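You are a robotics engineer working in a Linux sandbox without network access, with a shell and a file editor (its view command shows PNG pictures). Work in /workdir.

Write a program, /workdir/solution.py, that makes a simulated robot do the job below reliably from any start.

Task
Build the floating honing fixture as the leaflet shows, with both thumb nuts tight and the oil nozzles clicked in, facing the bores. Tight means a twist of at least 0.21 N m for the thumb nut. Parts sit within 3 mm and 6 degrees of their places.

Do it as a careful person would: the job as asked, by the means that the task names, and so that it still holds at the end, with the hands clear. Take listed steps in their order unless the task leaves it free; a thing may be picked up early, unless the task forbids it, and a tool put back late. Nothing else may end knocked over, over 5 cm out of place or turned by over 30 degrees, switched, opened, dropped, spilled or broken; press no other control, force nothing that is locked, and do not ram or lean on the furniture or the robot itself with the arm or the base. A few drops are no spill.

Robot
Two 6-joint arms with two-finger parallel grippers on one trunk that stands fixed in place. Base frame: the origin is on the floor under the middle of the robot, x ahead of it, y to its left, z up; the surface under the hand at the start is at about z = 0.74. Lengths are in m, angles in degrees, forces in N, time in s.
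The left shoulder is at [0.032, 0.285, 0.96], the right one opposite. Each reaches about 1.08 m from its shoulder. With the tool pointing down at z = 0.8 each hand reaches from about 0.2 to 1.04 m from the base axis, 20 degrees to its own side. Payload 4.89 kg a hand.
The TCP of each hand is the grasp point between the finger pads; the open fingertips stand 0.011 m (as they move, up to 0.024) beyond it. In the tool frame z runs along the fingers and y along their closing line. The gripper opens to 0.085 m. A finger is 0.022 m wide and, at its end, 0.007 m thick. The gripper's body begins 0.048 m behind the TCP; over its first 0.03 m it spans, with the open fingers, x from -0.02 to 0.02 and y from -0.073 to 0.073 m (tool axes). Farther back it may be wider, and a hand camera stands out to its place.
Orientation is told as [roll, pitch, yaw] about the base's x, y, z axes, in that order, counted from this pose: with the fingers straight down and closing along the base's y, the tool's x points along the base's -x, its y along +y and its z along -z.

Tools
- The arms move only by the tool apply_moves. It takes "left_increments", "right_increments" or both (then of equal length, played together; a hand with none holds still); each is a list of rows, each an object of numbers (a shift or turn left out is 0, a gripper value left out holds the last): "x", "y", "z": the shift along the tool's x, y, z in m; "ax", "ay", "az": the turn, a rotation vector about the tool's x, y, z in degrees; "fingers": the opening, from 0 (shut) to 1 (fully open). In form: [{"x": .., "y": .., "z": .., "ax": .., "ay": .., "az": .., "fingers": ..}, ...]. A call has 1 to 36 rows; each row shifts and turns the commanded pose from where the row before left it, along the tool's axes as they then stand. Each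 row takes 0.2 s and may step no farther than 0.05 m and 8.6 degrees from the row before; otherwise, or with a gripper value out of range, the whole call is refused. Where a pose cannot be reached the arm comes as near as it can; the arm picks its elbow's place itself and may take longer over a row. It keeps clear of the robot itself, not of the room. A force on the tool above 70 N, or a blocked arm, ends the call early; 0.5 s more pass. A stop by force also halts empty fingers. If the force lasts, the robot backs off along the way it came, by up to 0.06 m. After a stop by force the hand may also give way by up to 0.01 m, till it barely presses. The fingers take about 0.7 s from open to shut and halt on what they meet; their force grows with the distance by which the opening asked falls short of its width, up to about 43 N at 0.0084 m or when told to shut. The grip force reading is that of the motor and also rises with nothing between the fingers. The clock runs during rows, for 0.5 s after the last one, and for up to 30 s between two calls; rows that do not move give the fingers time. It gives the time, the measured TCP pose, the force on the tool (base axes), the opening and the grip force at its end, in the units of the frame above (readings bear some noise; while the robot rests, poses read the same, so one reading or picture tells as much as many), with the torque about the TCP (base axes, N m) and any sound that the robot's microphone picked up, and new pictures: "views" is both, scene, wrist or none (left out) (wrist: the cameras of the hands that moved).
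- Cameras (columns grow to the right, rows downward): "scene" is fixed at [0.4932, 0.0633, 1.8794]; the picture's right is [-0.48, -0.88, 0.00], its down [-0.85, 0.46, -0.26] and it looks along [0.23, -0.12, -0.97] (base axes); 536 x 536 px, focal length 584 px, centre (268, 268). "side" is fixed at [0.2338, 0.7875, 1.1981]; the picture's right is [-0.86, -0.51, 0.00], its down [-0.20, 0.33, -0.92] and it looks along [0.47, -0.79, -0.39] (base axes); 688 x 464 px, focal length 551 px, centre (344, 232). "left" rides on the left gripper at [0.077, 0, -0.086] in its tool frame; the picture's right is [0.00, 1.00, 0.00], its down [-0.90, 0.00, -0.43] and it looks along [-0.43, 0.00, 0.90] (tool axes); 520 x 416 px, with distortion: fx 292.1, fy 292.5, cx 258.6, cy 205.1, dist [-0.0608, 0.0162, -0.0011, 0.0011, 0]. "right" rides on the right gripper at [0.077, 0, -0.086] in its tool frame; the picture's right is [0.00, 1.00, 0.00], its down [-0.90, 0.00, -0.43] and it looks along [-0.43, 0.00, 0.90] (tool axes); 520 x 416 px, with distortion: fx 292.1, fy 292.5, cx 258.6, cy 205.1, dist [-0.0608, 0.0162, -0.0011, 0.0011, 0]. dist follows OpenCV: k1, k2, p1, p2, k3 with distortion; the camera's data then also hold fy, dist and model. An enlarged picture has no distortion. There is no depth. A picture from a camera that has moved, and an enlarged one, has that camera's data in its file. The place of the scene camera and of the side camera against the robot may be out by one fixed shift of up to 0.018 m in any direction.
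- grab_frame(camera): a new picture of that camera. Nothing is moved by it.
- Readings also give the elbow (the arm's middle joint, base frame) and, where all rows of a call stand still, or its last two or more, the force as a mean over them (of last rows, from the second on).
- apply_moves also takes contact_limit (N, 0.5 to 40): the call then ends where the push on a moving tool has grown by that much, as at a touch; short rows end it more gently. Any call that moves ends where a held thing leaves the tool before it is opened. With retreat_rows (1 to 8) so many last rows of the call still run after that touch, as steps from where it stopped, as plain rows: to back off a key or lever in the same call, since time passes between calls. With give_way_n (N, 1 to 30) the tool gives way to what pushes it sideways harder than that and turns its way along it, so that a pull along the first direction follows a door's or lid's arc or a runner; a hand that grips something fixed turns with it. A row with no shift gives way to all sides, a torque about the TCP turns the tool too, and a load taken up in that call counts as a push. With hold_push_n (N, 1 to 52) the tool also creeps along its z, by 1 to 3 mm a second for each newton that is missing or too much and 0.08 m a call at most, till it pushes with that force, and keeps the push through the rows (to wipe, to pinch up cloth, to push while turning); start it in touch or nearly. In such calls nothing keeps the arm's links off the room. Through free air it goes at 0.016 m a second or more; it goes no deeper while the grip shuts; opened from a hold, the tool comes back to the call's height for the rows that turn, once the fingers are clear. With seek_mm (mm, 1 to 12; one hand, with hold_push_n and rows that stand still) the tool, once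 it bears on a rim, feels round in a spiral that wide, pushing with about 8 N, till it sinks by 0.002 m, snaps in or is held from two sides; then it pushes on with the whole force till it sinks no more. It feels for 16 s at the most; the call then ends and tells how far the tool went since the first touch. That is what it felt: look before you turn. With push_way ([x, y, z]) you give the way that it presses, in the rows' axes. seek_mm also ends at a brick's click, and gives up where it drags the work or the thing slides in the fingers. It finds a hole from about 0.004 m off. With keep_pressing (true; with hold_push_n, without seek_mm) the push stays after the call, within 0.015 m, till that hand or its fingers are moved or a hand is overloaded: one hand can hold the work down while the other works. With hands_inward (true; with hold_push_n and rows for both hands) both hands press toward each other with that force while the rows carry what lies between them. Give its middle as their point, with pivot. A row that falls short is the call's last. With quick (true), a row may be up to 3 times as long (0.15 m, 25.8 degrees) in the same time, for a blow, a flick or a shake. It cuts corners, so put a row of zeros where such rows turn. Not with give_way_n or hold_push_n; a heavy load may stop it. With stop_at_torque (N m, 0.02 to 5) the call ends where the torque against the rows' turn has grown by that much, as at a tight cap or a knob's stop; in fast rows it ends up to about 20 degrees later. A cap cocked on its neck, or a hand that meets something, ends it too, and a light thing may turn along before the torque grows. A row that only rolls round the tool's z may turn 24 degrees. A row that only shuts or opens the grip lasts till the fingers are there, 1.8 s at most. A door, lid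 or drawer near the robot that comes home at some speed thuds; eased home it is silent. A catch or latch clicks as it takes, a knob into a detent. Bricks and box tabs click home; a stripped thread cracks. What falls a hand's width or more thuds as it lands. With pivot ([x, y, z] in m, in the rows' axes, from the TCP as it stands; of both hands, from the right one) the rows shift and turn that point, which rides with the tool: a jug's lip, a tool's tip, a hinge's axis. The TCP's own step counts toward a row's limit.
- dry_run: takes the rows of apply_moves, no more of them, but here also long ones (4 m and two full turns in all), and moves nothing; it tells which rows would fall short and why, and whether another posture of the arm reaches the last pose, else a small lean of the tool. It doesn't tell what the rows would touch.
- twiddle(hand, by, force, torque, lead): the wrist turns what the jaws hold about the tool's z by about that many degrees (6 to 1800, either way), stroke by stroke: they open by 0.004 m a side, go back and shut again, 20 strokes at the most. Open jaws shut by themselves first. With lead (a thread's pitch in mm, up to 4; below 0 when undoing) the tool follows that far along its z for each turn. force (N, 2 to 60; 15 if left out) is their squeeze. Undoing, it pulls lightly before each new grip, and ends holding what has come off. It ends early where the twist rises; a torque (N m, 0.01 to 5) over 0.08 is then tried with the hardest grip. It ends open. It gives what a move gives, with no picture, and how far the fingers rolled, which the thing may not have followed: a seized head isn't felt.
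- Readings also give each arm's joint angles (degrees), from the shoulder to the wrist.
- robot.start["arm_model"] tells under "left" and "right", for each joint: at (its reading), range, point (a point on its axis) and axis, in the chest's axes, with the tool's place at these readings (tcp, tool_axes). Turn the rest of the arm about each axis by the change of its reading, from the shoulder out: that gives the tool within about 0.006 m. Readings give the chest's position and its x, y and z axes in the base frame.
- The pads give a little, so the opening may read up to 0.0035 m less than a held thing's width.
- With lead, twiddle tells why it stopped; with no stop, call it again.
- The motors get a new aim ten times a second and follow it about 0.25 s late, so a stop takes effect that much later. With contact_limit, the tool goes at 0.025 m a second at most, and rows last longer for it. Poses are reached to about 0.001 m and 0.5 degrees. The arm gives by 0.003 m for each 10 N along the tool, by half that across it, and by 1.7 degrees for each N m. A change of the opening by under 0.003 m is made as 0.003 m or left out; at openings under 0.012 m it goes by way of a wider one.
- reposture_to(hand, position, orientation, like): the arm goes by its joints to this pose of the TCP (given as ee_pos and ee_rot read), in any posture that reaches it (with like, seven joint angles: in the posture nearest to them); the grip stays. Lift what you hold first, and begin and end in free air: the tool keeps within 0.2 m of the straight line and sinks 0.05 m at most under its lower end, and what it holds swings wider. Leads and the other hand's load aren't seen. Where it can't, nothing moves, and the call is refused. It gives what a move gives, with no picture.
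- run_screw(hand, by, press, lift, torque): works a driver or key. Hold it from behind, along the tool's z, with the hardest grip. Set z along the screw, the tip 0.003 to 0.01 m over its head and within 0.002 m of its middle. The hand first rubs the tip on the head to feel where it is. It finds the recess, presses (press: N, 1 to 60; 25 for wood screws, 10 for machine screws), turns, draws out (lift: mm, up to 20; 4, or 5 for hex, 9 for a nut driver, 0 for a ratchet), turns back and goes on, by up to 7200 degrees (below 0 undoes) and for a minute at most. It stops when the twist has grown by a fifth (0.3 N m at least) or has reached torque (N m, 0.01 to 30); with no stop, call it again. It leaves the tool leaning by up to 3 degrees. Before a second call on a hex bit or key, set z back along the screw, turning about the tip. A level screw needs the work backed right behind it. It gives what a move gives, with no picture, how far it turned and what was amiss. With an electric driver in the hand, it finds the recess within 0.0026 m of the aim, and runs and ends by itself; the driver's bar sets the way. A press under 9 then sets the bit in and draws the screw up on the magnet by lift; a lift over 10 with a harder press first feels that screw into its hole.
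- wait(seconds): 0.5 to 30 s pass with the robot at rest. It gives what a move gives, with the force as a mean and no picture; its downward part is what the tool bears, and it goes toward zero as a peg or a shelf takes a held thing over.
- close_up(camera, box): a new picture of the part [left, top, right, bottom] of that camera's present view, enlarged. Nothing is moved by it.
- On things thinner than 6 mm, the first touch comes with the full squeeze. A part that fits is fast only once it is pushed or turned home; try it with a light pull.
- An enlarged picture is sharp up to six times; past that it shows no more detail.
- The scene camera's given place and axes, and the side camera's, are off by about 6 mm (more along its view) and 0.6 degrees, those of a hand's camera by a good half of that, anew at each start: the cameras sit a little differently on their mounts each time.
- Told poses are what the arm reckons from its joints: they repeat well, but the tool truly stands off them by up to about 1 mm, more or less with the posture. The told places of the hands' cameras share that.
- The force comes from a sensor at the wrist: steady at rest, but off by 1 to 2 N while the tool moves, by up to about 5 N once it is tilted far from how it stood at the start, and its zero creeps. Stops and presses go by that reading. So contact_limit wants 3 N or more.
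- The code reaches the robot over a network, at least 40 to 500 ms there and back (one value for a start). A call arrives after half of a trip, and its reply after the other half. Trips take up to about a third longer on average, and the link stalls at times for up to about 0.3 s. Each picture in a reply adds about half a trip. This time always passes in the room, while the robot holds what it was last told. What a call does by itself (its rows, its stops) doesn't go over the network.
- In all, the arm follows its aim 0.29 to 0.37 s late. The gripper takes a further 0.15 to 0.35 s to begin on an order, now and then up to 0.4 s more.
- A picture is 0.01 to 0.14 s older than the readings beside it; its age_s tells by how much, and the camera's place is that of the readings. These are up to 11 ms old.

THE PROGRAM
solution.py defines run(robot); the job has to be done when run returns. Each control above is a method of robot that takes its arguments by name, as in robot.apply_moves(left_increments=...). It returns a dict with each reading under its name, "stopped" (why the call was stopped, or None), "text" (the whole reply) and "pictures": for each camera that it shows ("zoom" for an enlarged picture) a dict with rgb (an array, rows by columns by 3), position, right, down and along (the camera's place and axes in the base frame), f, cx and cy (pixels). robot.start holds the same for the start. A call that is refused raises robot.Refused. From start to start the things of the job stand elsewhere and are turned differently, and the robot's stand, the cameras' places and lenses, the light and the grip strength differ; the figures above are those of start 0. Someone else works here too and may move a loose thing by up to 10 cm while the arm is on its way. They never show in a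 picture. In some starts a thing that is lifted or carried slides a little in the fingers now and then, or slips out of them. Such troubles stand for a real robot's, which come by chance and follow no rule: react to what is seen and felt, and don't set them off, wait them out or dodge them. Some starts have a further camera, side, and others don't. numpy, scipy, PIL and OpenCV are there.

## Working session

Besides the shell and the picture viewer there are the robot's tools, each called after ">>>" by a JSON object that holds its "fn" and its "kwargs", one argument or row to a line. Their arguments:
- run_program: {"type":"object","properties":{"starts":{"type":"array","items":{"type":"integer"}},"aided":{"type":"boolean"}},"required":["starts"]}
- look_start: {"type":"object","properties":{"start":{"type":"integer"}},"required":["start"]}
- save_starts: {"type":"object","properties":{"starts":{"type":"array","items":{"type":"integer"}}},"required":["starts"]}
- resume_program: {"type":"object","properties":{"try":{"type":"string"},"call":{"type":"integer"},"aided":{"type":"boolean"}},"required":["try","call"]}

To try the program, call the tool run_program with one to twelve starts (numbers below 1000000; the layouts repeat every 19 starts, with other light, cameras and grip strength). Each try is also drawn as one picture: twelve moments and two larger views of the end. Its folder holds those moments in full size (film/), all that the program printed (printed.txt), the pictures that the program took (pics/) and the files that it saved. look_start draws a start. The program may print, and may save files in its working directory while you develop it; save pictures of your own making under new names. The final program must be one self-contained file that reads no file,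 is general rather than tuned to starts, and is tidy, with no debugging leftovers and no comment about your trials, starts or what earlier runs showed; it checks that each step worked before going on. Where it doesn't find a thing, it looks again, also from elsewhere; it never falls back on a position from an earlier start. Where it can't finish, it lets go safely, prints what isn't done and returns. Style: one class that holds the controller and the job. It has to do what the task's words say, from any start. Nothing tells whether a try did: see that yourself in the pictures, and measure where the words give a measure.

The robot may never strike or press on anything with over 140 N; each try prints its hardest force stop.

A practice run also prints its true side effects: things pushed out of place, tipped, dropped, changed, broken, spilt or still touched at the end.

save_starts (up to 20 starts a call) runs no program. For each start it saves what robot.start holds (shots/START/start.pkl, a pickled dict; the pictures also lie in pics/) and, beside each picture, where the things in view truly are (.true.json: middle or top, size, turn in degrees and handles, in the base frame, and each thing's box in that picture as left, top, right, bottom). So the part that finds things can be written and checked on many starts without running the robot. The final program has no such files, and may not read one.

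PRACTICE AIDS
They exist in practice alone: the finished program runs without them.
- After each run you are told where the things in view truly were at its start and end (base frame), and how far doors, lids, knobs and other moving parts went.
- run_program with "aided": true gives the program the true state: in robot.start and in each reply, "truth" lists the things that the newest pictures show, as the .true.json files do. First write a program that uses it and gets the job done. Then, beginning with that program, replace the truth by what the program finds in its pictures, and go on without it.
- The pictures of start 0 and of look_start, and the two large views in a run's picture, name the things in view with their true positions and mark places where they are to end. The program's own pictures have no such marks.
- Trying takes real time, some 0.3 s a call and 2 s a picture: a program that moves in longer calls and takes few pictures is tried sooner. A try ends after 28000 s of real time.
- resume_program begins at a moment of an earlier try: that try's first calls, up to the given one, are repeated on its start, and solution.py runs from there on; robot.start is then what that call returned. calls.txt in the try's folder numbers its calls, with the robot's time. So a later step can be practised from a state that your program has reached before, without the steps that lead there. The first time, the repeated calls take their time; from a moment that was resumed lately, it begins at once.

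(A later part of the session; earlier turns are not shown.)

```bash
cd /workdir && cat src/4_planning.py | sed -n 1,330p
```

```text
# ---------------------------------------------------------------------------------------------
# What the arms and hands can do
# ---------------------------------------------------------------------------------------------

HANDS = ("left", "right")
FULL_OPENING = 85.3
DOWN = spin(Y, 180)
UPPER_ARM, FOREARM, WRIST_OFFSET, WRIST_LINK, HAND_LENGTH = 425.0, 392.0, 134.0, 100.0, 242.0
LONGEST_STRETCH, WIDEST_ROLL = 812.0, 169.0
BELLY = np.vstack([-46 * Z, 24 * spokes(6) - 40 * Z, 42 * spokes(10) - 22 * Z])
MAP_CORNER, MAP_SIZE = np.array([200, -900]), (1800, 1200)


def tip_reach(width):
    """How far the fingertips stand beyond the TCP; they swing on links."""
    return np.sqrt(57.5 ** 2 - (width / 2 - 5.7) ** 2) - 33


def hand_solids(width, opening):
    """The fingers, as they sweep from an opening to a width, and the rest of the hand."""
    tip, inner, outer = tip_reach(width), width / 2, opening / 2
    sides = [np.eye(4), spin(Z, 180)]
    fingers = [box((-11, inner, tip - 8), (11, outer + 7.5, tip), side) for side in sides]
    fingers += [box((-11, inner, tip - 46), (11, outer + 14.5, tip_reach(opening) - 7), side) for side in sides]
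    body = [box((-20, inner, -60), (20, outer + 35, tip - 42), side) for side in sides]
    body += [box((-20, -75, -105), (20, 75, -48)), tube(0, 42, -HAND_LENGTH - 50, -100),
             box((-52, -20, -124), (-28, 20, -85)), box((30, -22, -125), (106, 22, -86))]
    return fingers, body


@lru_cache(maxsize=None)
def hand_clouds(width, opening):
    fingers, body = hand_solids(width, opening)
    return shell(fingers, 4.0), shell(body, 14.0)


def posture(shoulder, tool):
    """How the arm stands for a tool pose: its swivel, its stretch, the last joint's roll, its joints."""
    wrist = tool[:3, 3] - HAND_LENGTH * tool[:3, 2]
    offset = np.sign(shoulder[1]) * WRIST_OFFSET
    radius = max(norm((wrist - shoulder)[:2]), WRIST_OFFSET)
    swivel = heading(wrist - shoulder) + np.degrees(np.arcsin(offset / radius))
    normal = spin(Z, swivel)[:3, 1]
    link = unit(np.cross(tool[:3, 2], normal))
    knuckle = wrist - WRIST_LINK * link
    reach = knuckle + offset * normal - shoulder
    stretch = norm(reach)
    ahead = (UPPER_ARM ** 2 - FOREARM ** 2 + stretch ** 2) / (2 * stretch)
    aloft = np.sqrt(max(UPPER_ARM ** 2 - ahead ** 2, 0))
    elbow = shoulder + (ahead * reach + aloft * np.cross(reach, normal)) / stretch
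    roll = np.degrees(np.arctan2(link @ tool[:3, 1], -link @ tool[:3, 0]))
    return Record(swivel=swivel, stretch=stretch, roll=roll, joints=np.array([elbow, shoulder + reach, knuckle, wrist]))


def arm_cloud(arm):
    """The undersides of the forearm and the wrist."""
    elbow, cuff, knuckle, wrist = arm.joints
    spans = [(elbow, cuff, 16), (cuff, knuckle, 6), (knuckle + 0.5 * (knuckle - wrist), wrist, 7)]
    return (np.vstack([np.linspace(*span) for span in spans])[:, None] + BELLY).reshape(-1, 3)


def strain(shoulder, tool):
    """A cost for the posture of the arm; infinite where the arm cannot or should not stand so."""
    arm = posture(shoulder, tool)
    if not 300 < arm.stretch < LONGEST_STRETCH or abs(arm.roll) > WIDEST_ROLL or arm.joints[1:, 0].min() < 270:
        return np.inf
    return (max(arm.stretch - 720, 0) / 60) ** 2 + (max(arm.stretch - 798, 0) / 5) ** 2 + (arm.roll / 125) ** 6


def within_reach(shoulder, tool):
    """The tool pose, drawn in toward the shoulder as far as the arm needs."""
    for _ in range(30):
        arm = posture(shoulder, tool)
        excess = arm.stretch - LONGEST_STRETCH - 1
        if excess < 0:
            break
        tool = shifted(tool, -(excess + 0.5) * spin(Z, arm.swivel)[:3, 0])
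    return tool


def arc(shoulder, start, goal):
    """Poses from start to goal that turn the way which keeps the last joint within its range."""
    leans = [swing(-Z, pose[:3, 2]) for pose in (start, goal)]
    yaws = [heading((frame(turn=-lean) @ pose)[:3, 1]) - 90 for lean, pose in zip(leans, (start, goal))]
    first, last = posture(shoulder, start), posture(shoulder, goal)
    turn = last.swivel - first.swivel - last.roll + first.roll
    turn += wrapped(yaws[1] - yaws[0] - turn)
    count = 2 + int(max(norm(goal[:3, 3] - start[:3, 3]) / 30, (abs(turn) + norm(leans[1] - leans[0])) / 7.5))
    return [frame(at, lean) @ spin(Z, yaw) @ DOWN for at, lean, yaw in zip(
        np.linspace(start[:3, 3], goal[:3, 3], count), np.linspace(*leans, count),
        np.linspace(yaws[0], yaws[0] + turn, count))]


def map_cells(points):
    return points[..., :2] - MAP_CORNER


def relief(things, table):
    """Height maps, a millimetre a cell, of the things on the table, widened by three margins."""
    heights = np.full(MAP_SIZE, table, np.float32)
    for thing in things:
        cloud = cloud_of(thing)
        column, row = np.clip(np.rint(map_cells(cloud)).astype(int), 0, np.subtract(MAP_SIZE[::-1], 1)).T
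        np.maximum.at(heights, (row, column), cloud[:, 2].astype(np.float32))
    tight = cv2.dilate(heights, np.ones((3, 3)))
    easy = cv2.dilate(tight, cv2.getStructuringElement(cv2.MORPH_ELLIPSE, (5, 5)))
    return Record(tight=tight, easy=easy, wide=cv2.dilate(easy, cv2.getStructuringElement(cv2.MORPH_ELLIPSE, (13, 13))))


def heights_over(heights, points):
    return points[:, 2] - pixel_values(heights, map_cells(points), 0)


def clear_way(shoulder, way, load, heights):
    """The way, raised in gentle slopes where the load (a cloud in the tool frame) or the arm needs it."""
    for _ in range(2):
        way = [within_reach(shoulder, pose) for pose in way]
        clouds = [np.vstack([carry(pose, load), arm_cloud(posture(shoulder, pose))]) for pose in way]
        needs = [pose[2, 3] + 22 - heights_over(heights, cloud).min() for pose, cloud in zip(way, clouds)]
        steps = abs(np.arange(len(way)) - np.arange(len(way))[:, None])
        levels = np.max(needs - 16 * np.maximum(steps - 2, 0), axis=1)
        way = [shifted(pose, max(0, level - pose[2, 3]) * Z) for pose, level in zip(way, levels)]
    return [within_reach(shoulder, pose) for pose in way]


def hands_clear(between, width, other_width):
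    """Whether a second hand, at a pose in the first one's frame, can come and go along its axis."""
    solids = sum(hand_solids(width, width + 20), [])
    cloud = np.vstack(hand_clouds(other_width, other_width + 20))
    return all(distance(solids, carry(between, cloud - back * Z)).min() > 5 for back in (0, 40))


def access(shoulder, tool, width, ground, lift=40):
    """The cost of bringing the fingers down by lift to a tool pose, round a width, and their opening."""
    cost = max(strain(shoulder, tool), strain(shoulder, shifted(tool, lift * Z)))
    if cost < np.inf:
        for gap, heights, penalty in ((7, ground.easy, 0), (4.5, ground.easy, 0.7), (2.5, ground.tight, 4)):
            fingers, body = (carry(tool, cloud) for cloud in hand_clouds(width, width + 2 * gap))
            if heights_over(heights, fingers).min() > 0.3 and heights_over(ground.wide, body).min() > 4:
                room = heights_over(ground.wide, arm_cloud(posture(shoulder, tool))).min()
                return (cost + penalty + (room < 25) if room > 8 else np.inf), width + 2 * gap
    return np.inf, FULL_OPENING


# ---------------------------------------------------------------------------------------------
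# Grips: tool poses in a part's frame. Grips with the same key differ only by the part's symmetry.
# ---------------------------------------------------------------------------------------------

TILTS = (0, 10, 20, 30, 40, 50, -10, -20)
SYMMETRY = {"float ring": 180, "nest": 180, "bridge": 180, "nozzle": 360}
GRIP_HEIGHTS = {"guide sleeve": (3, 13.3), "float ring": (2,), "nest": (3,), "bushing": (3, 9.8),
                "spacer": (22, 30), "thumb nut": (7,)}


def grip_at(key, seat, azimuth, tilt, low, width, cost=0.0, slant=0, up=None):
    """The hand leans by tilt about its closing line, and by slant across it. The tips' lowest corner
    is at height low on the seat's z axis, or as far beside it as centres the pads. up is the way of
    the part that is to point upward when it is set down, if that is not as it lay."""
    tool, side = spin(Y, 180 + tilt), 1 if tilt >= 0 else -1
    corner = carry(tool, (-11 * side, 0, tip_reach(width))) - side * 11 * max(0, 1 - abs(tilt) / 45) * X
    low += (width / 2 + 10) * np.sin(np.radians(abs(slant)))
    pose = seat @ spin(Z, azimuth) @ turned_about(shifted(tool, low * Z - corner), slant * X, 7 * Z)
    cost += abs(tilt) / 15 + (tilt / 30) ** 2 + (tilt < 0) + (slant / 2.5) ** 2
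    return Record(key=(*key, slant), pose=pose, width=width, up=up, cost=cost)


@lru_cache(maxsize=None)
def dragging_grips():
    """Grips anywhere along the bridge; they need not bear its weight."""
    return [grip_at((tilt, y, end), spin(Z, end) @ frame(y * Y), 90, tilt, 1.3, 48, slant=slant)
            for end, y, tilt, slant in product((0, 180), spread(96, 16), TILTS, (0, 5, -5))]


@lru_cache(maxsize=None)
def standing_grips(kind):
    """Grips from above on a part that is the right way up."""
    if kind == "bridge":
        return [grip_at((tilt, y), spin(Z, end) @ frame(y * Y), 90, tilt, 2, 48, abs(y) / 12)
                for end, y, tilt in product((0, 180), (0, 12, -12, 24, -24, 36, -36), TILTS)]
    if kind == "nozzle":
        return [grip_at((tilt, azimuth), np.eye(4), azimuth, tilt, 69, 16, up=unit(Y + Z))
                for azimuth, tilt in product((0, 180), (0, 10, 20, -10, -20))]
    shape = SHAPES[kind]
    return [grip_at((tilt, low, azimuth % SYMMETRY.get(kind, 15)), np.eye(4), azimuth, tilt, low, 2 * shape.radius,
                    max(0, 12 - shape.height + low) / 6)
            for azimuth, tilt, low in product(range(0, 360, 15), TILTS, GRIP_HEIGHTS[kind])]


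def upright(pose):
    return pose[2, 2] > 0.7


def lying_frame(pose, at, way):
    """The frame at a point of a part with x along a way of the part, y level and z upward."""
    seat, side = frame(at), unit(np.cross(pose[2, :3], way))
    seat[:3, :3] = np.column_stack([way, side, np.cross(way, side)])
    return seat


def lying_nozzle_grips(pose):
    """Grips on the stem; where there is no room for them, one on the spout."""
    grips = []
    for end, tilt in product((0, 180), TILTS):
        for at, slant in product((22, 30, 38, 46, 54, 62), (0, 6, -6, 10, -10)):
            stem = lying_frame(pose, at * Z, Z) @ frame(-7 * Z)
            grips.append(grip_at(("stem", tilt, at, end), stem, end, tilt, 1.3, 14, abs(at - 38) / 15, slant))
        if tilt <= 30 and abs(pose[2, 0]) < 0.4:
            spout = lying_frame(pose, (20, 0, 81), unit(X - pose[2, 0] * pose[2, :3])) @ frame(-4 * Z)
            if np.dot((spout @ spin(Z, end))[:3, 0], X) * tilt >= 0 or tilt == 10:
                grips.append(grip_at(("spout", tilt, end), spout, end, tilt, 1.3, 8, 25))
    return grips


def fit_to_pass_on(key):
    """Whether a grip on a lying nozzle is square and near the middle of the stem."""
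    return key[0] == "stem" and abs(key[1]) <= 20 and 30 <= key[2] <= 46 and not key[-1]


def tumbled_grips(kind, pose):
    """Grips on a round part that has fallen over. The steep ones bring it a quarter turn nearer to
    upright; the others, which cost more, only shift it."""
    shape, width = SHAPES[kind], 2 * SHAPES[kind].radius
    if pose[2, 2] < -0.7:
        seat, azimuths = overturned(kind, np.eye(4)), range(0, 360, 15)
        grips = [grip_at((tilt, azimuth), seat, azimuth, tilt, 2, width, 20)
                 for azimuth, tilt in product(azimuths, TILTS)]
        return grips + [grip_at(("turn", tilt, azimuth), seat, azimuth, tilt, 2, width,
                                up=np.sign(tilt) * (seat @ spin(Z, azimuth))[:3, 0])
                        for azimuth, tilt in product(azimuths, (50, -40))]
    seat = lying_frame(pose, shape.middle, Z)
    grips = [grip_at((tilt, end), seat, end, tilt, -min(8, shape.radius - 2), width, 20)
             for end, tilt in product((0, 180), TILTS)]
    grips += [grip_at(("faces", tilt, end, y), seat @ frame(y * Y), end, tilt, -min(8, shape.radius - 2),
                      shape.height, 30 + abs(y)) for end, tilt, y in product((90, 270), TILTS, (0, 5, -5))]
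    seats = [spin(Z, heading(pose[2, :3]))]
    if kind not in ONE_WAY_UP:
        seats.append(overturned(kind, seats[0]))
    for seat, (end, tilt) in product(seats, ((0, 50), (180, -40))):
        raised = frame(max(0, 22 * np.cos(np.radians(tilt)) + 1.5 - shape.radius) * X)
        low = max(2, shape.height / 2 - 9)
        grips.append(grip_at(("turn", tilt), seat @ raised, end, tilt, low, width, up=seat[:3, 2]))
    return grips


def shoving_poses(shoulder, part, way):
    """Tool poses from which the shut fingertips can push a part that way."""
    cloud, centre = cloud_of(part), centre_of(part)
    ahead = cloud[abs((cloud - centre) @ np.cross(Z, way)) < 14]
    lean = np.cross(unit((centre - shoulder) * (1, 1, 0)), Z)
    for tilt, yaw in product((0, 15, 30, 45), range(0, 360, 90)):
        tool = frame(centre, tilt * lean) @ spin(Z, heading(way) + yaw) @ DOWN
        tips = carry(tool, hand_clouds(0, 0)[0])
        for lift in (1.5, (cloud[:, 2].max() - cloud[:, 2].min()) * 0.7):
            low = tips + (cloud[:, 2].min() + lift - tips[:, 2].min()) * Z
            front = low[low[:, 2] < cloud[:, 2].max() + 3] @ way
            yield shifted(tool, low[0] - tips[0] + ((ahead @ way).min() - 7 - front.max()) * way), tilt / 15 + lift / 4


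def grips_of(kind, pose):
    """The grips that can lift a part as it lies."""
    if kind == "bridge":
        return standing_grips(kind) + [grip for grip in dragging_grips() if grip.key[-1] and abs(grip.key[1]) <= 32]
    if upright(pose):
        return standing_grips(kind)
    return lying_nozzle_grips(pose) if kind == "nozzle" else tumbled_grips(kind, pose)


def grip_options(shoulder, grips, pose, ground, lift=40, extra_cost=lambda tool: 0.0):
    """For each key of the grips, the cheapest one that the arm can make on a part at this pose."""
    options = {}
    for grip in grips:
        tool = pose @ grip.pose
        cost = grip.cost + extra_cost(tool)
        if tool[2, 2] < -0.55 and (grip.key not in options or cost < options[grip.key].cost):
            effort, opening = access(shoulder, tool, grip.width, ground, lift)
            if cost + effort < (options[grip.key].cost if grip.key in options else np.inf):
                options[grip.key] = Record(cost=cost + effort, tool=tool, opening=opening, grip=grip)
    return options


# ---------------------------------------------------------------------------------------------
# What is on the table. A thing is a Record of kind, pose and whether it is loose.
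# ---------------------------------------------------------------------------------------------

PART_COUNTS = {"bridge": 1, "nozzle": 2, "float ring": 2, "guide sleeve": 2, "nest": 2, "bushing": 2,
               "thumb nut": 2, "spacer": 2}


def solids_of(things):
    return [solid for thing in things for solid in placed(SHAPES[thing.kind].solids, thing.pose)]


def cloud_of(thing):
    return carry(thing.pose, SHAPES[thing.kind].cloud)


def centre_of(thing):
    return carry(thing.pose, SHAPES[thing.kind].middle)


def near(things, point, reach):
    return [thing for thing in things if norm(centre_of(thing) - point) < reach + SHAPES[thing.kind].extent]


def gap_between(thing, other):
    return distance(solids_of([thing]), cloud_of(other)[::9]).min()


def without(things, *dropped):
    return [thing for thing in things if not any(thing is other for other in dropped)]


def lies_on(upper, lower):
    """Whether the lower thing could not be lifted without the upper one."""
    solids, cloud = solids_of([lower]), cloud_of(upper)[::3]
    cloud = cloud[distance(solids, cloud) > 1.5]
    return sum((distance(solids, cloud - drop * Z) < -0.5).sum() for drop in (6, 12, 24, 48, 64, 80)) > 12


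def floor_at(plate, point):
    """The height of the flat top under a point: the plate's or the table's."""
    x, y, _ = carry(inverse(plate.pose), point)
    return plate.pose[2, 3] - (0 if -45 < x < 70 and abs(y) < 125 else PLATE_HEIGHT)


def lies_flat(kind, pose, height):
    cloud = SHAPES[kind].cloud
    return abs(carry(pose, cloud) - carry(levelled(kind, pose, height), cloud)).max() < 3.5
```

```bash
cd /workdir && sed -n 1,130p src/2_shapes.py && sed -n 330,545p src/4_planning.py
```

```text
# ---------------------------------------------------------------------------------------------
# What the things look like
#
# edges: rows of (point, tangent, normal of one face, normal of the other face)
# rods: (start, end, radius at start, radius at end), seen by their two outlines
# skin: rows of (point, normal, colour)
# ---------------------------------------------------------------------------------------------

OTHER, WOOD, GREY, BLUE, ORANGE, BRASS = 0, 1, 2, 4, 8, 16


def rows_of(*columns):
    return np.hstack(np.broadcast_arrays(*[np.atleast_2d(column) for column in columns])).astype(float)


def tinted(points, normals, colour):
    return np.column_stack([rows_of(points, normals), np.full(len(points), colour)])


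def circles(profile, centre=(0, 0, 0), gap=3.0):
    """Edges at the inner corners of a (radius, height) profile that runs up the outside first."""
    faces = unit(np.diff(profile, axis=0))
    edges = []
    for (radius, height), before, after in zip(profile[1:-1], faces, faces[1:]):
        out = spokes(max(20, int(6.3 * radius / gap)))
        edges.append(rows_of(radius * out + height * Z + centre, np.cross(Z, out),
                             before[1] * out - before[0] * Z, after[1] * out - after[0] * Z))
    return np.vstack(edges)


def line(start, end, normal, other_normal, gap=3.0):
    way = np.subtract(end, start)
    count = max(3, int(norm(way) / gap))
    return rows_of(start + (np.arange(count)[:, None] + 0.5) / count * way, unit(way), normal, other_normal)


def rectangle(x0, x1, y0, y1, height, gap=3.0):
    corners = np.array([(x0, y0, height), (x1, y0, height), (x1, y1, height), (x0, y1, height)], float)
    return np.vstack([line(a, b, Z, unit(np.cross(b - a, Z)), gap)
                      for a, b in zip(corners, np.roll(corners, -1, 0))])


def countersink(x, y, height, radius, chamfer):
    profile = [(radius + 5, height), (radius + chamfer, height), (radius, height - chamfer), (radius, height - 5)]
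    return circles(profile, (x, y, 0), 2.0)


def surround(edges, gap):
    """Skin that asks for bare table just outside a rectangle."""
    return tinted((edges[:, :3] + gap * edges[:, 9:])[::3], Z, WOOD)


def shape_of(edges, skin, solids, rods=(), middle=None, **more):
    cloud = shell(solids, 2.0)
    middle = (cloud.min(0) + cloud.max(0)) / 2 if middle is None else middle
    return Record(edges=np.vstack(edges), skin=np.vstack(skin), solids=solids, rods=rods, cloud=cloud,
                  middle=middle, extent=norm(cloud - middle).max(), **more)


def lathe_skin(profile, colour):
    skin = []
    for a, b in zip(np.array(profile, float), np.array(profile[1:], float)):
        length, face, out = norm(b - a), unit(b - a), spokes(24)
        if length >= 2:
            for share in (np.arange(np.ceil(length / 6)) + 0.5) / np.ceil(length / 6):
                radius, height = a + share * (b - a)
                skin.append(tinted(radius * out + height * Z, face[1] * out - face[0] * Z, colour))
    return np.vstack(skin)


def lathe_part(profile, colour, solids, marks=()):
    """A round part from its (radius, height) profile; marks are edges that tell how it is turned."""
    closed = profile + profile[:2]
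    walls = [((0, 0, a[1]), (0, 0, b[1]), a[0], b[0]) for a, b in zip(profile, profile[1:])
             if a[0] == b[0] and b[1] > a[1]]
    radius, height = np.max(profile, axis=0)
    return shape_of([circles(closed), *marks], [lathe_skin(closed[:-1], colour)], solids, walls,
                    colour=colour, radius=radius, height=height, marks=marks)


def unmarked(shape):
    """A round part without the edges that depend on how it is turned."""
    marks = sum(map(len, getattr(shape, "marks", ())))
    return altered(shape, edges=shape.edges[:len(shape.edges) - marks])


def washer(inner, outer, height, inner_chamfer, outer_chamfer):
    i, o = inner_chamfer, outer_chamfer
    return [(outer - o, 0), (outer, o), (outer, height - o), (outer - o, height),
            (inner + i, height), (inner, height - i), (inner, i), (inner + i, 0)]


def plain_part(inner, outer, height, colour):
    return lathe_part(washer(inner, outer, height, 0.95, 0.9), colour, [tube(inner, outer, 0, height)])


def slots(way, inner, outer):
    """The rims of the two slots across the underside of a ring."""
    side = np.cross(Z, way) * 4.3
    return [line(s * (inner + 1) * way + t * side, s * (outer - 1.3) * way + t * side, -Z, -Z, 0.5)
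            for s, t in product((-1, 1), repeat=2)]


def ring_shape():
    """The tabs lie along x, the slots under the ring along y."""
    tabs = [rectangle(a, b, -3, 3, 16, 1.0) for a, b in ((19.7, 26.4), (-26.4, -19.7))]
    flanks = [line((s * 20.3, t * 4, height), (s * 26, t * 4, height), t * Y, normal, 1.0)
              for s in (-1, 1) for t in (-1, 1) for height, normal in ((15, unit(t * Y + Z)), (12, t * Y))]
    solids = [tube(19.4, 27, 0, 12), box((19.5, -4, 12), (26.5, 4, 16)), box((-26.5, -4, 12), (-19.5, 4, 16))]
    return lathe_part(washer(19.4, 27, 12, 0.85, 0.6), BRASS, solids, tabs + flanks + slots(Y, 19.1, 27))


def nest_shape():
    """The white marks, and the slots under them, lie along x."""
    profile = [(26, 0), (27, 1), (27, 17), (26, 18), (23.75, 18), (22.45, 16.7), (22.45, 10.1),
               (15.55, 10.1), (14.7, 9.25), (14.7, 0)]
    marks = [rectangle(a, b, -1.6, 1.6, 18, 0.5) for a, b in ((23.6, 25.8), (-25.8, -23.6))]
    solids = [tube(15, 27, 0, 10), tube(22.3, 27, 8, 18)]
    return lathe_part(profile, GREY, solids, marks + slots(X, 15, 27))


def nut_shape():
    profile = [(8.4, 0), (9, 0.6), (9, 6), (15.2, 6), (15.8, 6.7), (15.8, 19.3), (15.2, 20),
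               (5.4, 20), (4.2, 18.8), (4.2, 0)]
    return lathe_part(profile, GREY, [tube(4.2, 9, 0, 8), tube(4.2, 16, 6, 20)])


def nozzle_shape():
    """It stands on the tip of its pin, with the spout along x."""
    return abs(carry(pose, cloud) - carry(levelled(kind, pose, height), cloud)).max() < 3.5


def coincide(part, other):
    """Whether two finds are the same, whatever their heights."""
    cloud = cloud_of(other)[::5] + (centre_of(part) - centre_of(other))[2] * Z
    return part.kind == other.kind and distance(solids_of([part]), cloud).max() < 7


def lacking(things, kind):
    return PART_COUNTS[kind] - sum(thing.kind == kind for thing in things)


def work_area(table, step):
    return grid(range(420, 1200, step), range(-700, 701, step), (table,))


def find_surroundings(view, plate):
    """The bridge's rest, the nozzles' holder and the leaflet, as far as the view shows them."""
    table, yaw = plate.pose[2, 3] - PLATE_HEIGHT, heading(plate.pose[:3, 0])
    area = work_area(table, 6)
    boards = search(SHAPES["leaflet"], [spin(Z, yaw + turn) for turn in spread(15, 3)], area[area[:, 0] > 850],
                    view, 7.0, [10, 10, 1, 0.5, 3, 4])
    things = [Record(kind="leaflet", pose=board.pose @ frame(-4 * X), loose=False)
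              for board in boards[:1] if board.merit > 0.4]
    for kind, radius in (("rest", 20), ("holder", 12)):
        area = work_area(table, 4)
        area = area[heights_over(relief([plate] + things, table).wide, area) > -1]
        fits = search(SHAPES[kind], [spin(Z, yaw)], spots_of(view, GREY, area, 0, radius, 0.6), view, 5.0,
                      [8, 8, 1, 0.3, 0.3, 4], 3)
        things += [Record(kind=kind, pose=found.pose, loose=False) for found in fits[:1] if found.merit > 0.35]
    return things


def raised_to(shape, pose, view, floor):
    """The pose, slid up the line of sight as far as it is sunk into the floor."""
    ray = carry(pose, shape.middle) - view.pose[:3, 3]
    return shifted(pose, ray * max(0, floor - carry(pose, shape.cloud)[:, 2].min()) / ray[2])


def bench_area(view, table):
    """Points, 2 mm apart, on as much of the bench top as the view shows."""
    area = work_area(table, 2)
    wood = has_colour(view, area, WOOD).reshape(len(np.unique(area[:, 0])), -1).astype(np.uint8)
    wood = cv2.morphologyEx(wood, cv2.MORPH_OPEN, np.ones((5, 5)))
    inside, outlines = np.zeros_like(wood), cv2.findContours(wood, cv2.RETR_EXTERNAL, cv2.CHAIN_APPROX_SIMPLE)[0]
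    for outline in sorted(outlines, key=cv2.contourArea)[-1:]:
        cv2.fillConvexPoly(inside, cv2.convexHull(outline), 1)
    return area[cv2.erode(inside, np.ones((25, 25))).ravel() > 0]


def doubt_of(part, doubts):
    """What speaks against a find: earlier ones on the same spot that a closer look did not bear out."""
    return 0.12 * sum(old.kind == part.kind and norm(centre_of(old) - centre_of(part)) < 15 for old in doubts)


def open_area(view, fixed, table):
    """Points on the bench, and on the flat tops of the fixed things, where a part can be."""
    area, heights = bench_area(view, table), relief(fixed, table).tight
    area[:, 2] -= heights_over(cv2.morphologyEx(heights, cv2.MORPH_OPEN, np.ones((17, 17))), area)
    for board in (thing for thing in fixed if thing.kind == "leaflet"):
        behind, beside = carry(inverse(board.pose), area)[:, :2].T
        area = area[(behind < -10) | (abs(beside) > 220)]
    return area, heights


def weigh(kind, found, view, plate, heights):
    """The part that a fit stands for, and how much speaks against it: grey over the grey fixed
    things, a fall that need not have happened, or little of it in sight."""
    shape, table = SHAPES[kind], plate.pose[2, 3] - PLATE_HEIGHT
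    lying = not upright(found.pose)
    floor = floor_at(plate, carry(found.pose, shape.middle)) if kind == "nozzle" and lying else table
    part = Record(kind=kind, pose=raised_to(shape, found.pose, view, floor), loose=True, measured=False, moves=0)
    aloft = np.mean(pixel_values(heights, map_cells(carry(found.pose, shape.cloud)), 0) > table + 1) > 0.25
    return part, 0.12 * (aloft and shape.colour == GREY) + 0.06 * (lying and kind != "nozzle") + (found.sight < 0.3)


def find_loose_parts(view, known, table, doubts=(), remembered=()):
    """The parts in a view that the known things, the plate first, do not account for: those that
    are still where they are remembered, then the others, the plainest first."""
    things, hand = list(known), view.blockers
    fixed = [thing for thing in known if not thing.loose]
    area, heights = open_area(view, fixed, table)
    view.blockers = hand + solids_of(fixed)
    claim(view, [(SHAPES[thing.kind], thing.pose) for thing in fixed], 1.5)
    for part in without(known, *fixed):
        shape = unmarked(SHAPES[part.kind])
        blank(view, carry(fit(shape, part.pose, [view], [4, 4, 4, 2, 2, 2], 3.0).pose, shape.cloud), shape)
    for part in remembered:
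        shape = unmarked(SHAPES[part.kind])
        found = fit(shape, part.pose, [view], [2, 2, 0.5, 0.5, 0.5, 0.5])
        if found.sight > 0.12 and found.merit - doubt_of(part, doubts) > 0.6:
            things.append(part)
            blank(view, carry(found.pose, shape.cloud), shape)
    for (manner, least), kind in product((("standing", 0.62), ("lying", 0.52), ("leaning", 0.47)), PART_COUNTS):
        if not lacking(things, kind) or not len(area):
            continue
        shape, finds = unmarked(SHAPES[kind]), []
        view.blockers = hand + solids_of(thing for thing in things if thing.kind in ("bridge", "leaflet"))
        for found in find_parts(kind, view, area, manner):
            part, doubt = weigh(kind, found, view, known[0], heights)
            finds.append((doubt + doubt_of(part, doubts), found, part))
        for doubt, found, part in sorted(finds, key=lambda each: each[0] - each[1].merit):
            shared = np.mean(distance(solids_of(near(things, centre_of(part), 120)), cloud_of(part)) < 1)
            if lacking(things, kind) and shared < 0.3 and judge(shape, found.pose, [view])["merit"] - doubt > least:
                things.append(part)
                blank(view, cloud_of(part), shape)
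    return things[len(known):]


# ---------------------------------------------------------------------------------------------
# The leaflet's steps. depth: how far a part goes in after it meets the work. rest: how far above
# its seat it may come to rest when it has gone in. play: how far off its top may then seem to be.
# ---------------------------------------------------------------------------------------------


def step_of(x, y, z, depth, rest=3.0, play=2.8, yaw=0, gap=16):
    places = [frame((x, side, z), yaw * Z) for side in sorted({y, -y})]
    return Record(places=places, depth=depth, rest=rest, play=play, hover=depth + gap)


STEPS = {
    "guide sleeve": step_of(0, BORE_Y, -12, depth=12),
    "float ring": step_of(0, BORE_Y, 0, depth=7),
    "nest": step_of(0, BORE_Y, 12, depth=4),
    "bushing": step_of(0, BORE_Y, 22, depth=8),
    "spacer": step_of(0, STUD_Y, 0, depth=STUD_HEIGHT, rest=5.0),
    "bridge": step_of(0, 0, 43, depth=STUD_HEIGHT - 43),
    "thumb nut": step_of(0, STUD_Y, 55, depth=STUD_HEIGHT - 55, rest=9.3),
    "nozzle": step_of(NOZZLE_X, BORE_Y, -10, depth=10, rest=7.7, play=9.0, yaw=180, gap=40),
}


def twins(kind, pose):
    """The poses in which a part looks as it does in this one."""
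    return [pose @ spin(Z, turn) for turn in range(0, 360, SYMMETRY.get(kind, 15))]


def overturned(kind, pose):
    return pose @ frame(SHAPES[kind].height * Z, 180 * X)


def levelled(kind, pose, height, up=None):
    """The part as it would lie on a flat top at that height: with the least turn, or that way up."""
    shape, now = SHAPES[kind], pose[2, :3]
    if up is None:
        ups = [side[2, :3] for side in NOZZLE_SIDES] if kind == "nozzle" else [Z, -Z, unit(now * (1, 1, 0))]
        up = max(ups, key=now.dot)
    pose = turned_about(pose, swing(pose[:3, :3] @ up, Z), carry(pose, shape.middle))
    return shifted(pose, (height - carry(pose, shape.cloud)[:, 2].min()) * Z)


def turned_to_match(kind, pose, view):
    """The pose, turned about the part's axis as its tabs, marks or spout show."""
    shape = SHAPES[kind]
    if kind == "nozzle":
        return turn_to_spout(pose, view)
    if kind in ("float ring", "nest") and abs(pose[2, 2]) > 0.7:
        return fit(shape, turn_to_marks(shape, pose, view), [view], [1, 1, 0.5, 1, 1, 3], 0.6).pose
    return frame(pose[:3, 3], swing(Z, pose[:3, 2])) if upright(pose) and kind not in SYMMETRY else pose


def likeliest(shape, fits, fixed, table):
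    """The best of the fits that are not sunk into the fixed things or the table."""
    sound = [Record(merit=0.0)]
    for found in fits:
        cloud = carry(found.pose, shape.cloud)
        sunk = np.mean(distance(solids_of(fixed), cloud) < 1) > 0.7 or cloud[:, 2].min() < table - 12
        if not sunk and found.sight > 0.2:
            sound.append(found)
    return max(sound, key=lambda each: each.merit)


def side_up(kind, found, view, floor):
    """The fit of a part whose two faces differ, overturned if the view bears that out better."""
    shape, fits = SHAPES[kind], []
    for pose in (found.pose, overturned(kind, found.pose)):
        pose = turned_to_match(kind, fit(shape, pose, [view], [2, 2, 3, 3, 3, 1], 2.0).pose, view)
        fits.append(fit(shape, pose, [view], [1] * 6, 0.8))
        gap = abs(carry(fits[-1].pose, shape.cloud)[:, 2].min() - floor)
        fits[-1].odds = fits[-1].merit + 0.05 * upright(pose) - 0.015 * min(gap, 4)
    return max(fits, key=lambda each: each.odds)


def flat_fit(kind, pose, view, floor, up=None):
    """The fit of a part that lies flat on the floor, from a pose that looks alike in the view. A
    nozzle that is laid a given way up may roll, as its spout may rest on something."""
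    shape = unmarked(SHAPES[kind])
    flat = levelled(kind, pose, floor, up)
    drop, ray = carry(flat, shape.middle) - carry(pose, shape.middle), carry(pose, shape.middle) - view.pose[:3, 3]
    flat = shifted(flat, ray * drop[2] / ray[2] - drop)
    slack = [3, 3, 0.05, 0.05 if up is None else 10, 0.05, 2]
    return fit(shape, flat, [view], slack, 2.5, spin(Z, heading(flat[:3, 2])))


def settled(kind, found, view, floor, props):
    """A part's pose from its fit in a close view: plumb in a hole, or flat on the floor unless the
    view speaks against that. props are the solids that it may lean on."""
    shape = unmarked(SHAPES[kind])
    if kind == "nozzle" and found.pose[2, 2] > 0.97:
        plumb = turned_about(found.pose, swing(found.pose[:3, 2], Z), carry(found.pose, 88 * Z))
        return turn_to_spout(fit(shape, plumb, [view], [2, 2, 2, 0.05, 0.05, 2], 1.0).pose, view)
    if kind in ONE_WAY_UP:
        found = side_up(kind, found, view, floor)
    pose = turned_to_match(kind, found.pose, view)
    flat, cloud = flat_fit(kind, pose, view, floor), carry(pose, shape.cloud)
    if kind == "nozzle" and pose[2, 0] > 0:
        rolled = flat_fit(kind, pose, view, floor, unit(pose[2, :3] * (1, 1, 0)))
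        flat = rolled if rolled.merit > flat.merit + 0.03 else flat
    propped = distance(props, cloud[cloud[:, 2] > floor + 5]).min(initial=9) < 4 and cloud[:, 2].min() > floor - 3
    if lies_flat(kind, pose, floor) or flat.merit > judge(shape, pose, [view])["merit"] - (0.03 if propped else 0.12):
        return flat.pose if kind == "nozzle" else levelled(kind, turned_to_match(kind, flat.pose, view), floor)
    return raised_to(shape, pose, view, floor)
```

```bash
cd /workdir && ls runs/039_start243 | head -30; cat tail_re.py; cat re.txt; cat devwrap.py | head -120; tail -30 runs/039_start243/printed.txt
```

```text
calls.txt
ck39.pkl
ck63.pkl
d0045.pkl
d0045_see_guide_sleeve.jpg
d0065.pkl
d0065_see_guide_sleeve.jpg
film
film.png
log.txt
pics
printed.txt
solution.py

import sys,time,pickle,os,traceback; sys.path.insert(0,'/workdir')
from devwrap import wrap
def run(robot):
    global TRIES
    Dev=wrap(FixtureBuilder,globals())
    start,TRIES,kinds=open('/workdir/re.txt').read().split('\n')[0].split(',');TRIES=int(TRIES)
    job=Dev(Record(start=pickle.load(open(f'/workdir/shots/{start}/start.pkl','rb'))))
    job.robot=robot; job.readings.update(robot.start)
    if 'truth' in robot.start: print([t for t in robot.grab_frame(camera='scene')['truth'] if 'guide' in t['name']])
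    job.persist(job.get_bearings)
    for kind in list(STEPS)[:int(kinds)]:
        while job.open_places(kind):
            if not job.persist(job.fit_part,kind,survey=True): return
    job.clear_hands(); print('done')
243,2,1
"""Development-only logging wrapper."""
import numpy as np, pickle, time, cv2, traceback
np.set_printoptions(precision=1,suppress=True,linewidth=220)
def wrap(Base,G):
    LOG=open('log.txt','w'); turn_of=G['turn_of']; inverse=G['inverse']; SH=G['SHAPES']
    def ps(p): return f"{p[:3,3]} tilt{G['angle_between'](p[:3,2],[0,0,np.sign(p[2,2]) or 1]):.1f} yaw{G['heading'](p[:3,0]):.1f}"
    def d(a,b): w=inverse(a)@b; return f"{w[:3,3]}{turn_of(w)}"
    class Dev(Base):
        inject=0; n=0; depth=0; calls=0; pics=0
        def log(s,*a): print(f"[{s.calls} {s.readings['t']:.0f}s]"+' '*s.depth,*a,file=LOG,flush=True)
        def call(s,control,**k):
            s.calls+=1
            try: return Base.call(s,control,**k)
            finally:
                r=s.readings; h=k.get('hand') or ('left' if 'left_increments' in k else 'right')
                if r['stopped'] and 'changed by as much' not in r['stopped'] or control!='apply_moves' or 'hold_push_n' in k or 'heard' in r['text']:
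                    extra=[l for l in r['text'].split('\n') if not l.startswith(('left_','right_','t:','chest','left joints','right joints'))]
                    s.log('  ~',control,{a:b for a,b in k.items() if 'incr' not in a},r[h+'_ee_pos'],'F',r[h+'_force'],'T',r[h+'_torque'],'op',r[h+'_opening'],' | '.join(extra).replace('the force on the tool changed by as much as was asked; the commanded pose now lies on the row\'s line, as far along as the tool got','touch')[:400])
        def close_up(s,cam,box):
            s.calls+=1; p=Base.close_up(s,cam,box); s.last=p; return p
        def hand_view(s,hand,points=None):
            v=Base.hand_view(s,hand,points); v.rgb=s.last['rgb']; s.view=v; return v
        def snap(s,tag,items):
            v=s.view; im=v.rgb[:,:,::-1].copy()
            for kind,pose in items:
                P,T=G['visible_edges'](SH[kind],pose,v)
                if len(P):
                    for u in G['project'](v,G['carry'](pose,P)): cv2.circle(im,(int(round(u[0])),int(round(u[1]))),0,(0,255,0),-1)
            cv2.putText(im,f"{s.calls} {tag}",(4,14),0,.5,(0,0,255),1)
            cv2.imwrite(f'd{s.calls:04d}_{tag.replace(" ","_")}.jpg',im)
            pickle.dump(dict(rgb=v.rgb,pose=v.pose,f=v.f,centre=v.centre,blockers=v.blockers,items=items,tag=tag,table=s.table,tools={h:s.tool(h) for h in G['HANDS']},woods=s.woods),open(f'd{s.calls:04d}.pkl','wb'))
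            return ' '.join(f"{k[:3]}={x:.2f}" for k,x in G['judge'](SH[items[0][0]],items[0][1],[v]).items())
        def checkpoint(s,**more):
            s.log('CHECKPOINT',s.calls)
            pickle.dump(dict({k:v for k,v in vars(s).items() if k not in('robot','view','last')},**more),open(f'ck{s.calls}.pkl','wb'))
        @classmethod
        def resumed(C,robot,path):
            s=C.__new__(C); vars(s).update(dict(clicked=False,drops=[],snags=[],shaken=False)); vars(s).update(pickle.load(open(path,'rb'))); s.robot=robot; s.readings.update(robot.start)
            for t in s.things:
                if hasattr(t,'place'): t.place=[p for p in G['STEPS'][t.kind].places if np.allclose(p,t.place)][0]
            return s
        def finish_log(s):
            s.log('cpu %.0f'%time.process_time())
        def calibrate(s,hand):
            Base.calibrate(s,hand); s.log('calib',hand,d(np.eye(4),s.corrections[hand]),'plate',ps(s.plate_poses[hand]))
        def get_bearings(s):
            if getattr(s,'beared',0): return
            Base.get_bearings(s); s.beared=1; s.log('lack',{k:G['lacking'](s.things,k) for k in G['PART_COUNTS'] if G['lacking'](s.things,k)})
        def survey(s,*a,**k):
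            before=s.loose(); Base.survey(s,*a,**k); s.log('survey',[(t.kind,*G['centre_of'](t).round().astype(int).tolist(),round(float(t.pose[2,2]),1)) for t in s.things if t.loose and not any(G['coincide'](t,o) for o in before)],'lack',{k:G['lacking'](s.things,k) for k in G['PART_COUNTS'] if G['lacking'](s.things,k)})
        def inspect(s,hand,part,*a,**k):
            old=part.pose
            try: return Base.inspect(s,hand,part,*a,**k)
            finally: s.log('inspect',hand,part.kind,ps(part.pose),'moved',part.pose[:3,3]-old[:3,3],s.snap('see '+part.kind,[(part.kind,part.pose)]))
        def inspect_seat(s,hand,part,place):
            old=G['turned_to_match']; got=[]
            def spy(*a): got.append(old(*a)); return got[-1]
            G['turned_to_match']=spy
            try: return Base.inspect_seat(s,hand,part,place)
            finally:
                G['turned_to_match']=old
                if got: s.log('SEAT',hand,part.kind,ps(inverse(s.plate_poses[hand]@place)@got[0]),s.snap('seat '+part.kind,[(part.kind,got[0])]))
        def inspect_hold(s,hand,*a):
            h=s.holds[hand]; old=h.grip
            try: return Base.inspect_hold(s,hand,*a)
            finally: s.log('hold',h.part.kind,'shift',h.grip[:3,3]-old[:3,3],turn_of(h.grip@inverse(old)),s.snap('hold '+h.part.kind,[(h.part.kind,s.tool(hand)@h.grip)]))
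        def inspect_plate(s,hand):
            p=Base.inspect_plate(s,hand); s.log('plate',d(s.plate_poses[hand],p),s.snap('plate',[('plate',p)])); return p
        def grasp(s,hand,part,pick):
            s.log('GRASP',hand,part.kind,getattr(pick.grip,'key','held'),'cost %.1f'%pick.cost,'open',pick.opening); Base.grasp(s,hand,part,pick)
        def close_on(s,hand,part,grip):
            try: return Base.close_on(s,hand,part,grip)
            finally: s.log('closed %.1f of %.1f'%(s.opening(hand),grip.width),'F',s.readings[hand+'_force'],s.readings[hand+'_gripper_force'])
        def drag(s,hand,part,pick,way):
            s.log('DRAG' if pick.opening else 'SHOVE',hand,part.kind,way); Base.drag(s,hand,part,pick,way)
        def inspect_float(s,hand,nest):
            old=G['fit']; got=[]
            def spy(*a,**k): got.append(old(*a,**k)); return got[-1]
            G['fit']=spy; off='?'
            try: off=Base.inspect_float(s,hand,nest); return off
            finally:
                G['fit']=old; got=sorted(got[1:],key=lambda f:-f.merit)
                s.log('NEST',hand,nest.place[1,3],off,[round(float(f.merit),2) for f in got[:5]],got and s.snap('nest',[('nest',got[0].pose)]))
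        def lower_in(s,hand,kind,place):
            if s.inject and s.rng.random()<s.inject*(1 if kind not in s.done else .15):
                s.done.append(kind); r=s.rng; h=s.holds[hand]; put=s.put_option(hand,s.plate.pose@place)
                by=np.array([r.uniform(-90,50),r.uniform(-80,80),0])*(.4 if kind=='bridge' else 1); goal=G['turned_about'](G['shifted'](put.tool,by),r.normal(0,1,3)*(4 if kind=='bridge' else 12),put.tool[:3,3]+by)
                cloud=np.vstack([G['carry'](goal@h.grip,SH[kind].cloud),G['carry'](goal,np.vstack(G['hand_clouds'](h.width,85.3)))])
                goal=G['shifted'](goal,[0,0,24-G['heights_over'](s.ground().wide,cloud).min()]); s.travel(hand,goal)
                s.holds[hand]=None; s.set_opening(hand,85.3); s.drops.append(s.tool(hand)[:2,3]); s.log('INJECT',kind,G['carry'](inverse(s.plate.pose),s.tool(hand)[:3,3]))
                raise RuntimeError('dropped on purpose: '+kind)
            put=Base.lower_in(s,hand,kind,place); s.log('IN',kind,'off',s.tool(hand)[:3,3]-put.tool[:3,3],'cost %.1f'%put.cost,ps(put.tool),'F',s.readings[hand+'_force']); return put
        def feel_down(s,hand,tool,depth):
            r=Base.feel_down(s,hand,tool,depth); s.log('feel %s %.1f'%(s.holds[hand].part.kind,r),'F',s.readings[hand+'_force']); return r
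        def plan(s,kind,places):
            p=Base.plan(s,kind,places)
            if p.cost>9: s.log('plan %.1f'%p.cost,p.hand,p.part.kind,getattr(getattr(p.pick,'grip',0),'key',0),p.drag,p.place is not None)
            return p
        def set_aside(s,hand):
            part=s.holds[hand].part; Base.set_aside(s,hand); s.log('ASIDE',part.kind,ps(part.pose))
        def fit_part(s,step):
            s.checkpoint()
            try: return Base.fit_part(s,step)
            except RuntimeError as e: s.log('!!!',e); raise
        def clear_hands(s):
            try: return Base.clear_hands(s)
            except RuntimeError as e: s.log('!!! clear',e); raise
    return Dev
[{'name': 'bronze guide sleeve', 'centre': [0.809, 0.037, 0.764], 'size': [0.037, 0.037, 0.019], 'yaw': -53.0, 'tilt': 22, 'foot_top_z': [0.747, 0.781]}, {'name': 'bronze guide sleeve', 'centre': [0.753, 0.478, 0.749], 'size': [0.037, 0.037, 0.019], 'yaw': -60.0, 'tilt': 0, 'foot_top_z': [0.74, 0.759]}]
Mishap: the left hand has missed the guide sleeve.
Mishap: the left hand has missed the guide sleeve.
```

View /workdir/runs/039_start243/d0065_see_guide_sleeve.jpg

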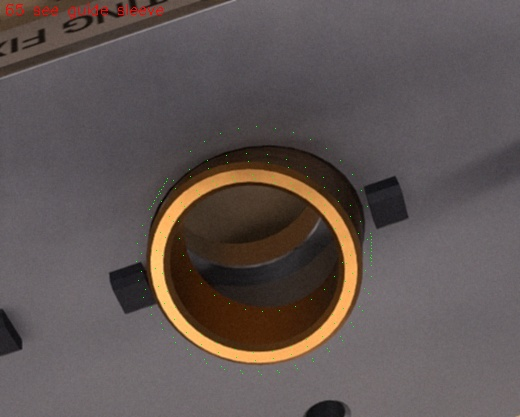

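```bash
cd /workdir && cat runs/039_start243/calls.txt | tail -32 | cut -c1-260; sed -n 130,218p src/2_shapes.py
```

```text
138 277.2 s apply_moves
139 280.6 s apply_moves
140 286.1 s apply_moves
141 291.7 s apply_moves
142 292.7 s apply_moves
143 294.4 s apply_moves
144 294.6 s close_up
145 297.2 s apply_moves
146 298.5 s apply_moves
147 301.2 s apply_moves
148 303.0 s apply_moves
149 304.9 s apply_moves
150 307.1 s apply_moves
151 312.6 s apply_moves
152 314.2 s apply_moves
153 315.9 s apply_moves
154 316.1 s close_up
155 316.3 s close_up
156 316.5 s close_up
157 316.8 s close_up
158 317.1 s close_up
159 317.3 s close_up
160 317.5 s close_up
161 317.8 s close_up
162 318.0 s close_up
163 327.6 s apply_moves
164 327.7 s close_up
165 330.1 s apply_moves
166 331.2 s apply_moves
167 333.8 s apply_moves
168 335.5 s apply_moves
169 337.1 s apply_moves
    """It stands on the tip of its pin, with the spout along x."""
    stem = [(0, 0), (2.9, 0), (3.9, 1), (3.9, 10), (5.85, 10), (6.85, 11), (6.85, 73.5)]
    head = [(6.85, 73.5), (7, 73.5), (8, 74.5), (8, 91), (7, 92), (0, 92)]
    root, bend, tip = np.array([(8.5, 0, 83.5), (16, 0, 81.35), (30.2, 0, 77.45)])
    rods = [(a * Z, b * Z, radius, radius) for a, b, radius in ((1, 10, 3.9), (11.5, 73.5, 6.85), (75, 91, 8))]
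    rods += [(root, bend, 4.35, 4.35), (bend, tip, 4.35, 2.0)]
    axis, length = along(bend, tip)
    spout = carry(axis, np.vstack([(4.6 - 2.4 * share) * spokes(24) + share * length * Z
                                   for share in np.linspace(0.2, 0.95, 16)]))
    skin = [lathe_skin(stem, BRASS), lathe_skin(head, ORANGE)]
    skin += [tinted(np.linspace(root, tip, 19)[1:-2] + 2 * side, side, ORANGE) for side in (Y, -Y, Z)]
    solids = [tube(0, 4, 0, 12), tube(0, 7, 10, 76), tube(0, 8, 74, 92), rod(root, bend, 4.4), rod(bend, tip, 2.8)]
    return shape_of([circles(stem + head[1:], gap=2.0)], skin, solids, rods, 46 * Z, colour=ORANGE, spout=spout)


def bridge_shape():
    """It lies along y, like the base plate."""
    outline = rectangle(-23.6, 23.6, -107.6, 107.6, 12, 2.0)
    holes = [countersink(0, s * y, 12, r, 1.0) for y, r in ((BORE_Y, 15.5), (STUD_Y, 4.5)) for s in (-1, 1)]
    foot = rectangle(-24, 24, -108, 108, 0.4, 4.0)
    foot[:, 6:9] = foot[:, 9:]
    face = np.vstack([grid((-20, 20), spread(104, 8), (12,)), grid(spread(14, 7), (-72, -10, 0, 10, 72), (12,))])
    return shape_of([outline, foot, *holes], [tinted(face, Z, BLUE)], [box((-24, -108, 0), (24, 108, 12))],
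                    colour=BLUE, height=12)


def plate_shape():
    """The origin lies on the top face between the bores; x points to the nozzle holes."""
    outline = rectangle(-45, 70, -125, 125, 0)
    edges, rods, solids = [outline], [], [box((-45, -125, -PLATE_HEIGHT), (70, 125, 0))]
    for s in (-1, 1):
        edges += [countersink(0, s * BORE_Y, 0, 18.7, 1.3), countersink(NOZZLE_X, s * BORE_Y, 0, 4.3, 1.0)]
        rods.append(((0, s * STUD_Y, 3), (0, s * STUD_Y, 50), 4, 4))
        solids.append(tube(0, 4, 0, STUD_HEIGHT, frame((0, s * STUD_Y, 0))))
        solids += [tube(0, 6, 0, 5, frame((x, s * 113, 0))) for x in (-33, 58)]
        solids += [box((-4, -3, 0), (4, 3, 4), frame((0, s * BORE_Y + key, 0))) for key in (-24, 24)]
    skin = [tinted(grid((-36, 30, 62), spread(105, 15)), Z, GREY), surround(outline, 22)]
    return shape_of(edges, skin, solids, rods)


def rest_shape():
    outline = rectangle(-25, 25, -85, 85, 3)
    bars = [(s * 68 - 6, s * 68 + 6) for s in (-1, 1)]
    solids = [box((-25, -85, 0), (25, 85, 3))] + [box((-25, a, 0), (25, b, 16)) for a, b in bars]
    skin = [tinted(grid((-16, 0, 16), spread(72, 12), (3,)), Z, GREY), surround(outline, 14)]
    return shape_of([outline] + [rectangle(-25, 25, a, b, 16) for a, b in bars], skin, solids)


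def holder_shape():
    outline = rectangle(-15, 15, -45, 45, 15)
    edges = [outline, rectangle(-12, 12, 45, 67, 3), rectangle(-12, 12, -67, -45, 3)]
    solids = [box((-15, -45, 0), (15, 45, 15)), box((-12, -67, 0), (12, 67, 3))]
    solids += [tube(0, 5, 0, 7, frame((0, s * 56, 0))) for s in (-1, 1)]
    skin = [tinted(grid((-8, 8), spread(60, 10), (9,)), Z, GREY), surround(rectangle(-15, 15, -67, 67, 3), 14)]
    return shape_of(edges, skin, solids)


def leaflet_shape():
    """The board leans back from its lower edge, which lies along y."""
    lean = frame((0, 0, 12), -58.5 * Y)
    outline = rectangle(0, 297, -210, 210, 0, 8.0)
    edges = np.hstack([carry(lean, outline[:, :3])] + [outline[:, i:i + 3] @ lean[:3, :3].T for i in (3, 6, 9)])
    margin = carry(lean, np.vstack([grid((8,), spread(200, 20)), grid(range(20, 200, 20), (-202, 202))]))
    outside = np.vstack([grid((-14,), spread(200, 20)), grid((0, 15), (-235, 235))])
    skin = [tinted(margin, lean[:3, 2], GREY), tinted(outside, Z, WOOD)]
    solids = [box((-10, -216, -2), (303, 216, 0), lean)]
    return shape_of([edges], skin, solids)


PLATE_HEIGHT, STUD_HEIGHT = 20.0, 66.0
BORE_Y, STUD_Y, NOZZLE_X = 37.0, 92.0, 50.0

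SHAPES = {
    "guide sleeve": plain_part(14.5, 18.5, 19, BRASS),
    "float ring": ring_shape(),
    "nest": nest_shape(),
    "bushing": plain_part(14.0, 22, 20, GREY),
    "spacer": plain_part(4.3, 10, 43, GREY),
    "bridge": bridge_shape(),
    "thumb nut": nut_shape(),
    "nozzle": nozzle_shape(),
    "plate": plate_shape(),
    "rest": rest_shape(),
    "holder": holder_shape(),
    "leaflet": leaflet_shape(),
}

ONE_WAY_UP = ("float ring", "nest", "thumb nut")
NOZZLE_SIDES = [spin(X, side * 89.1) @ spin(Z, -side * 10) for side in (1, -1)]
```

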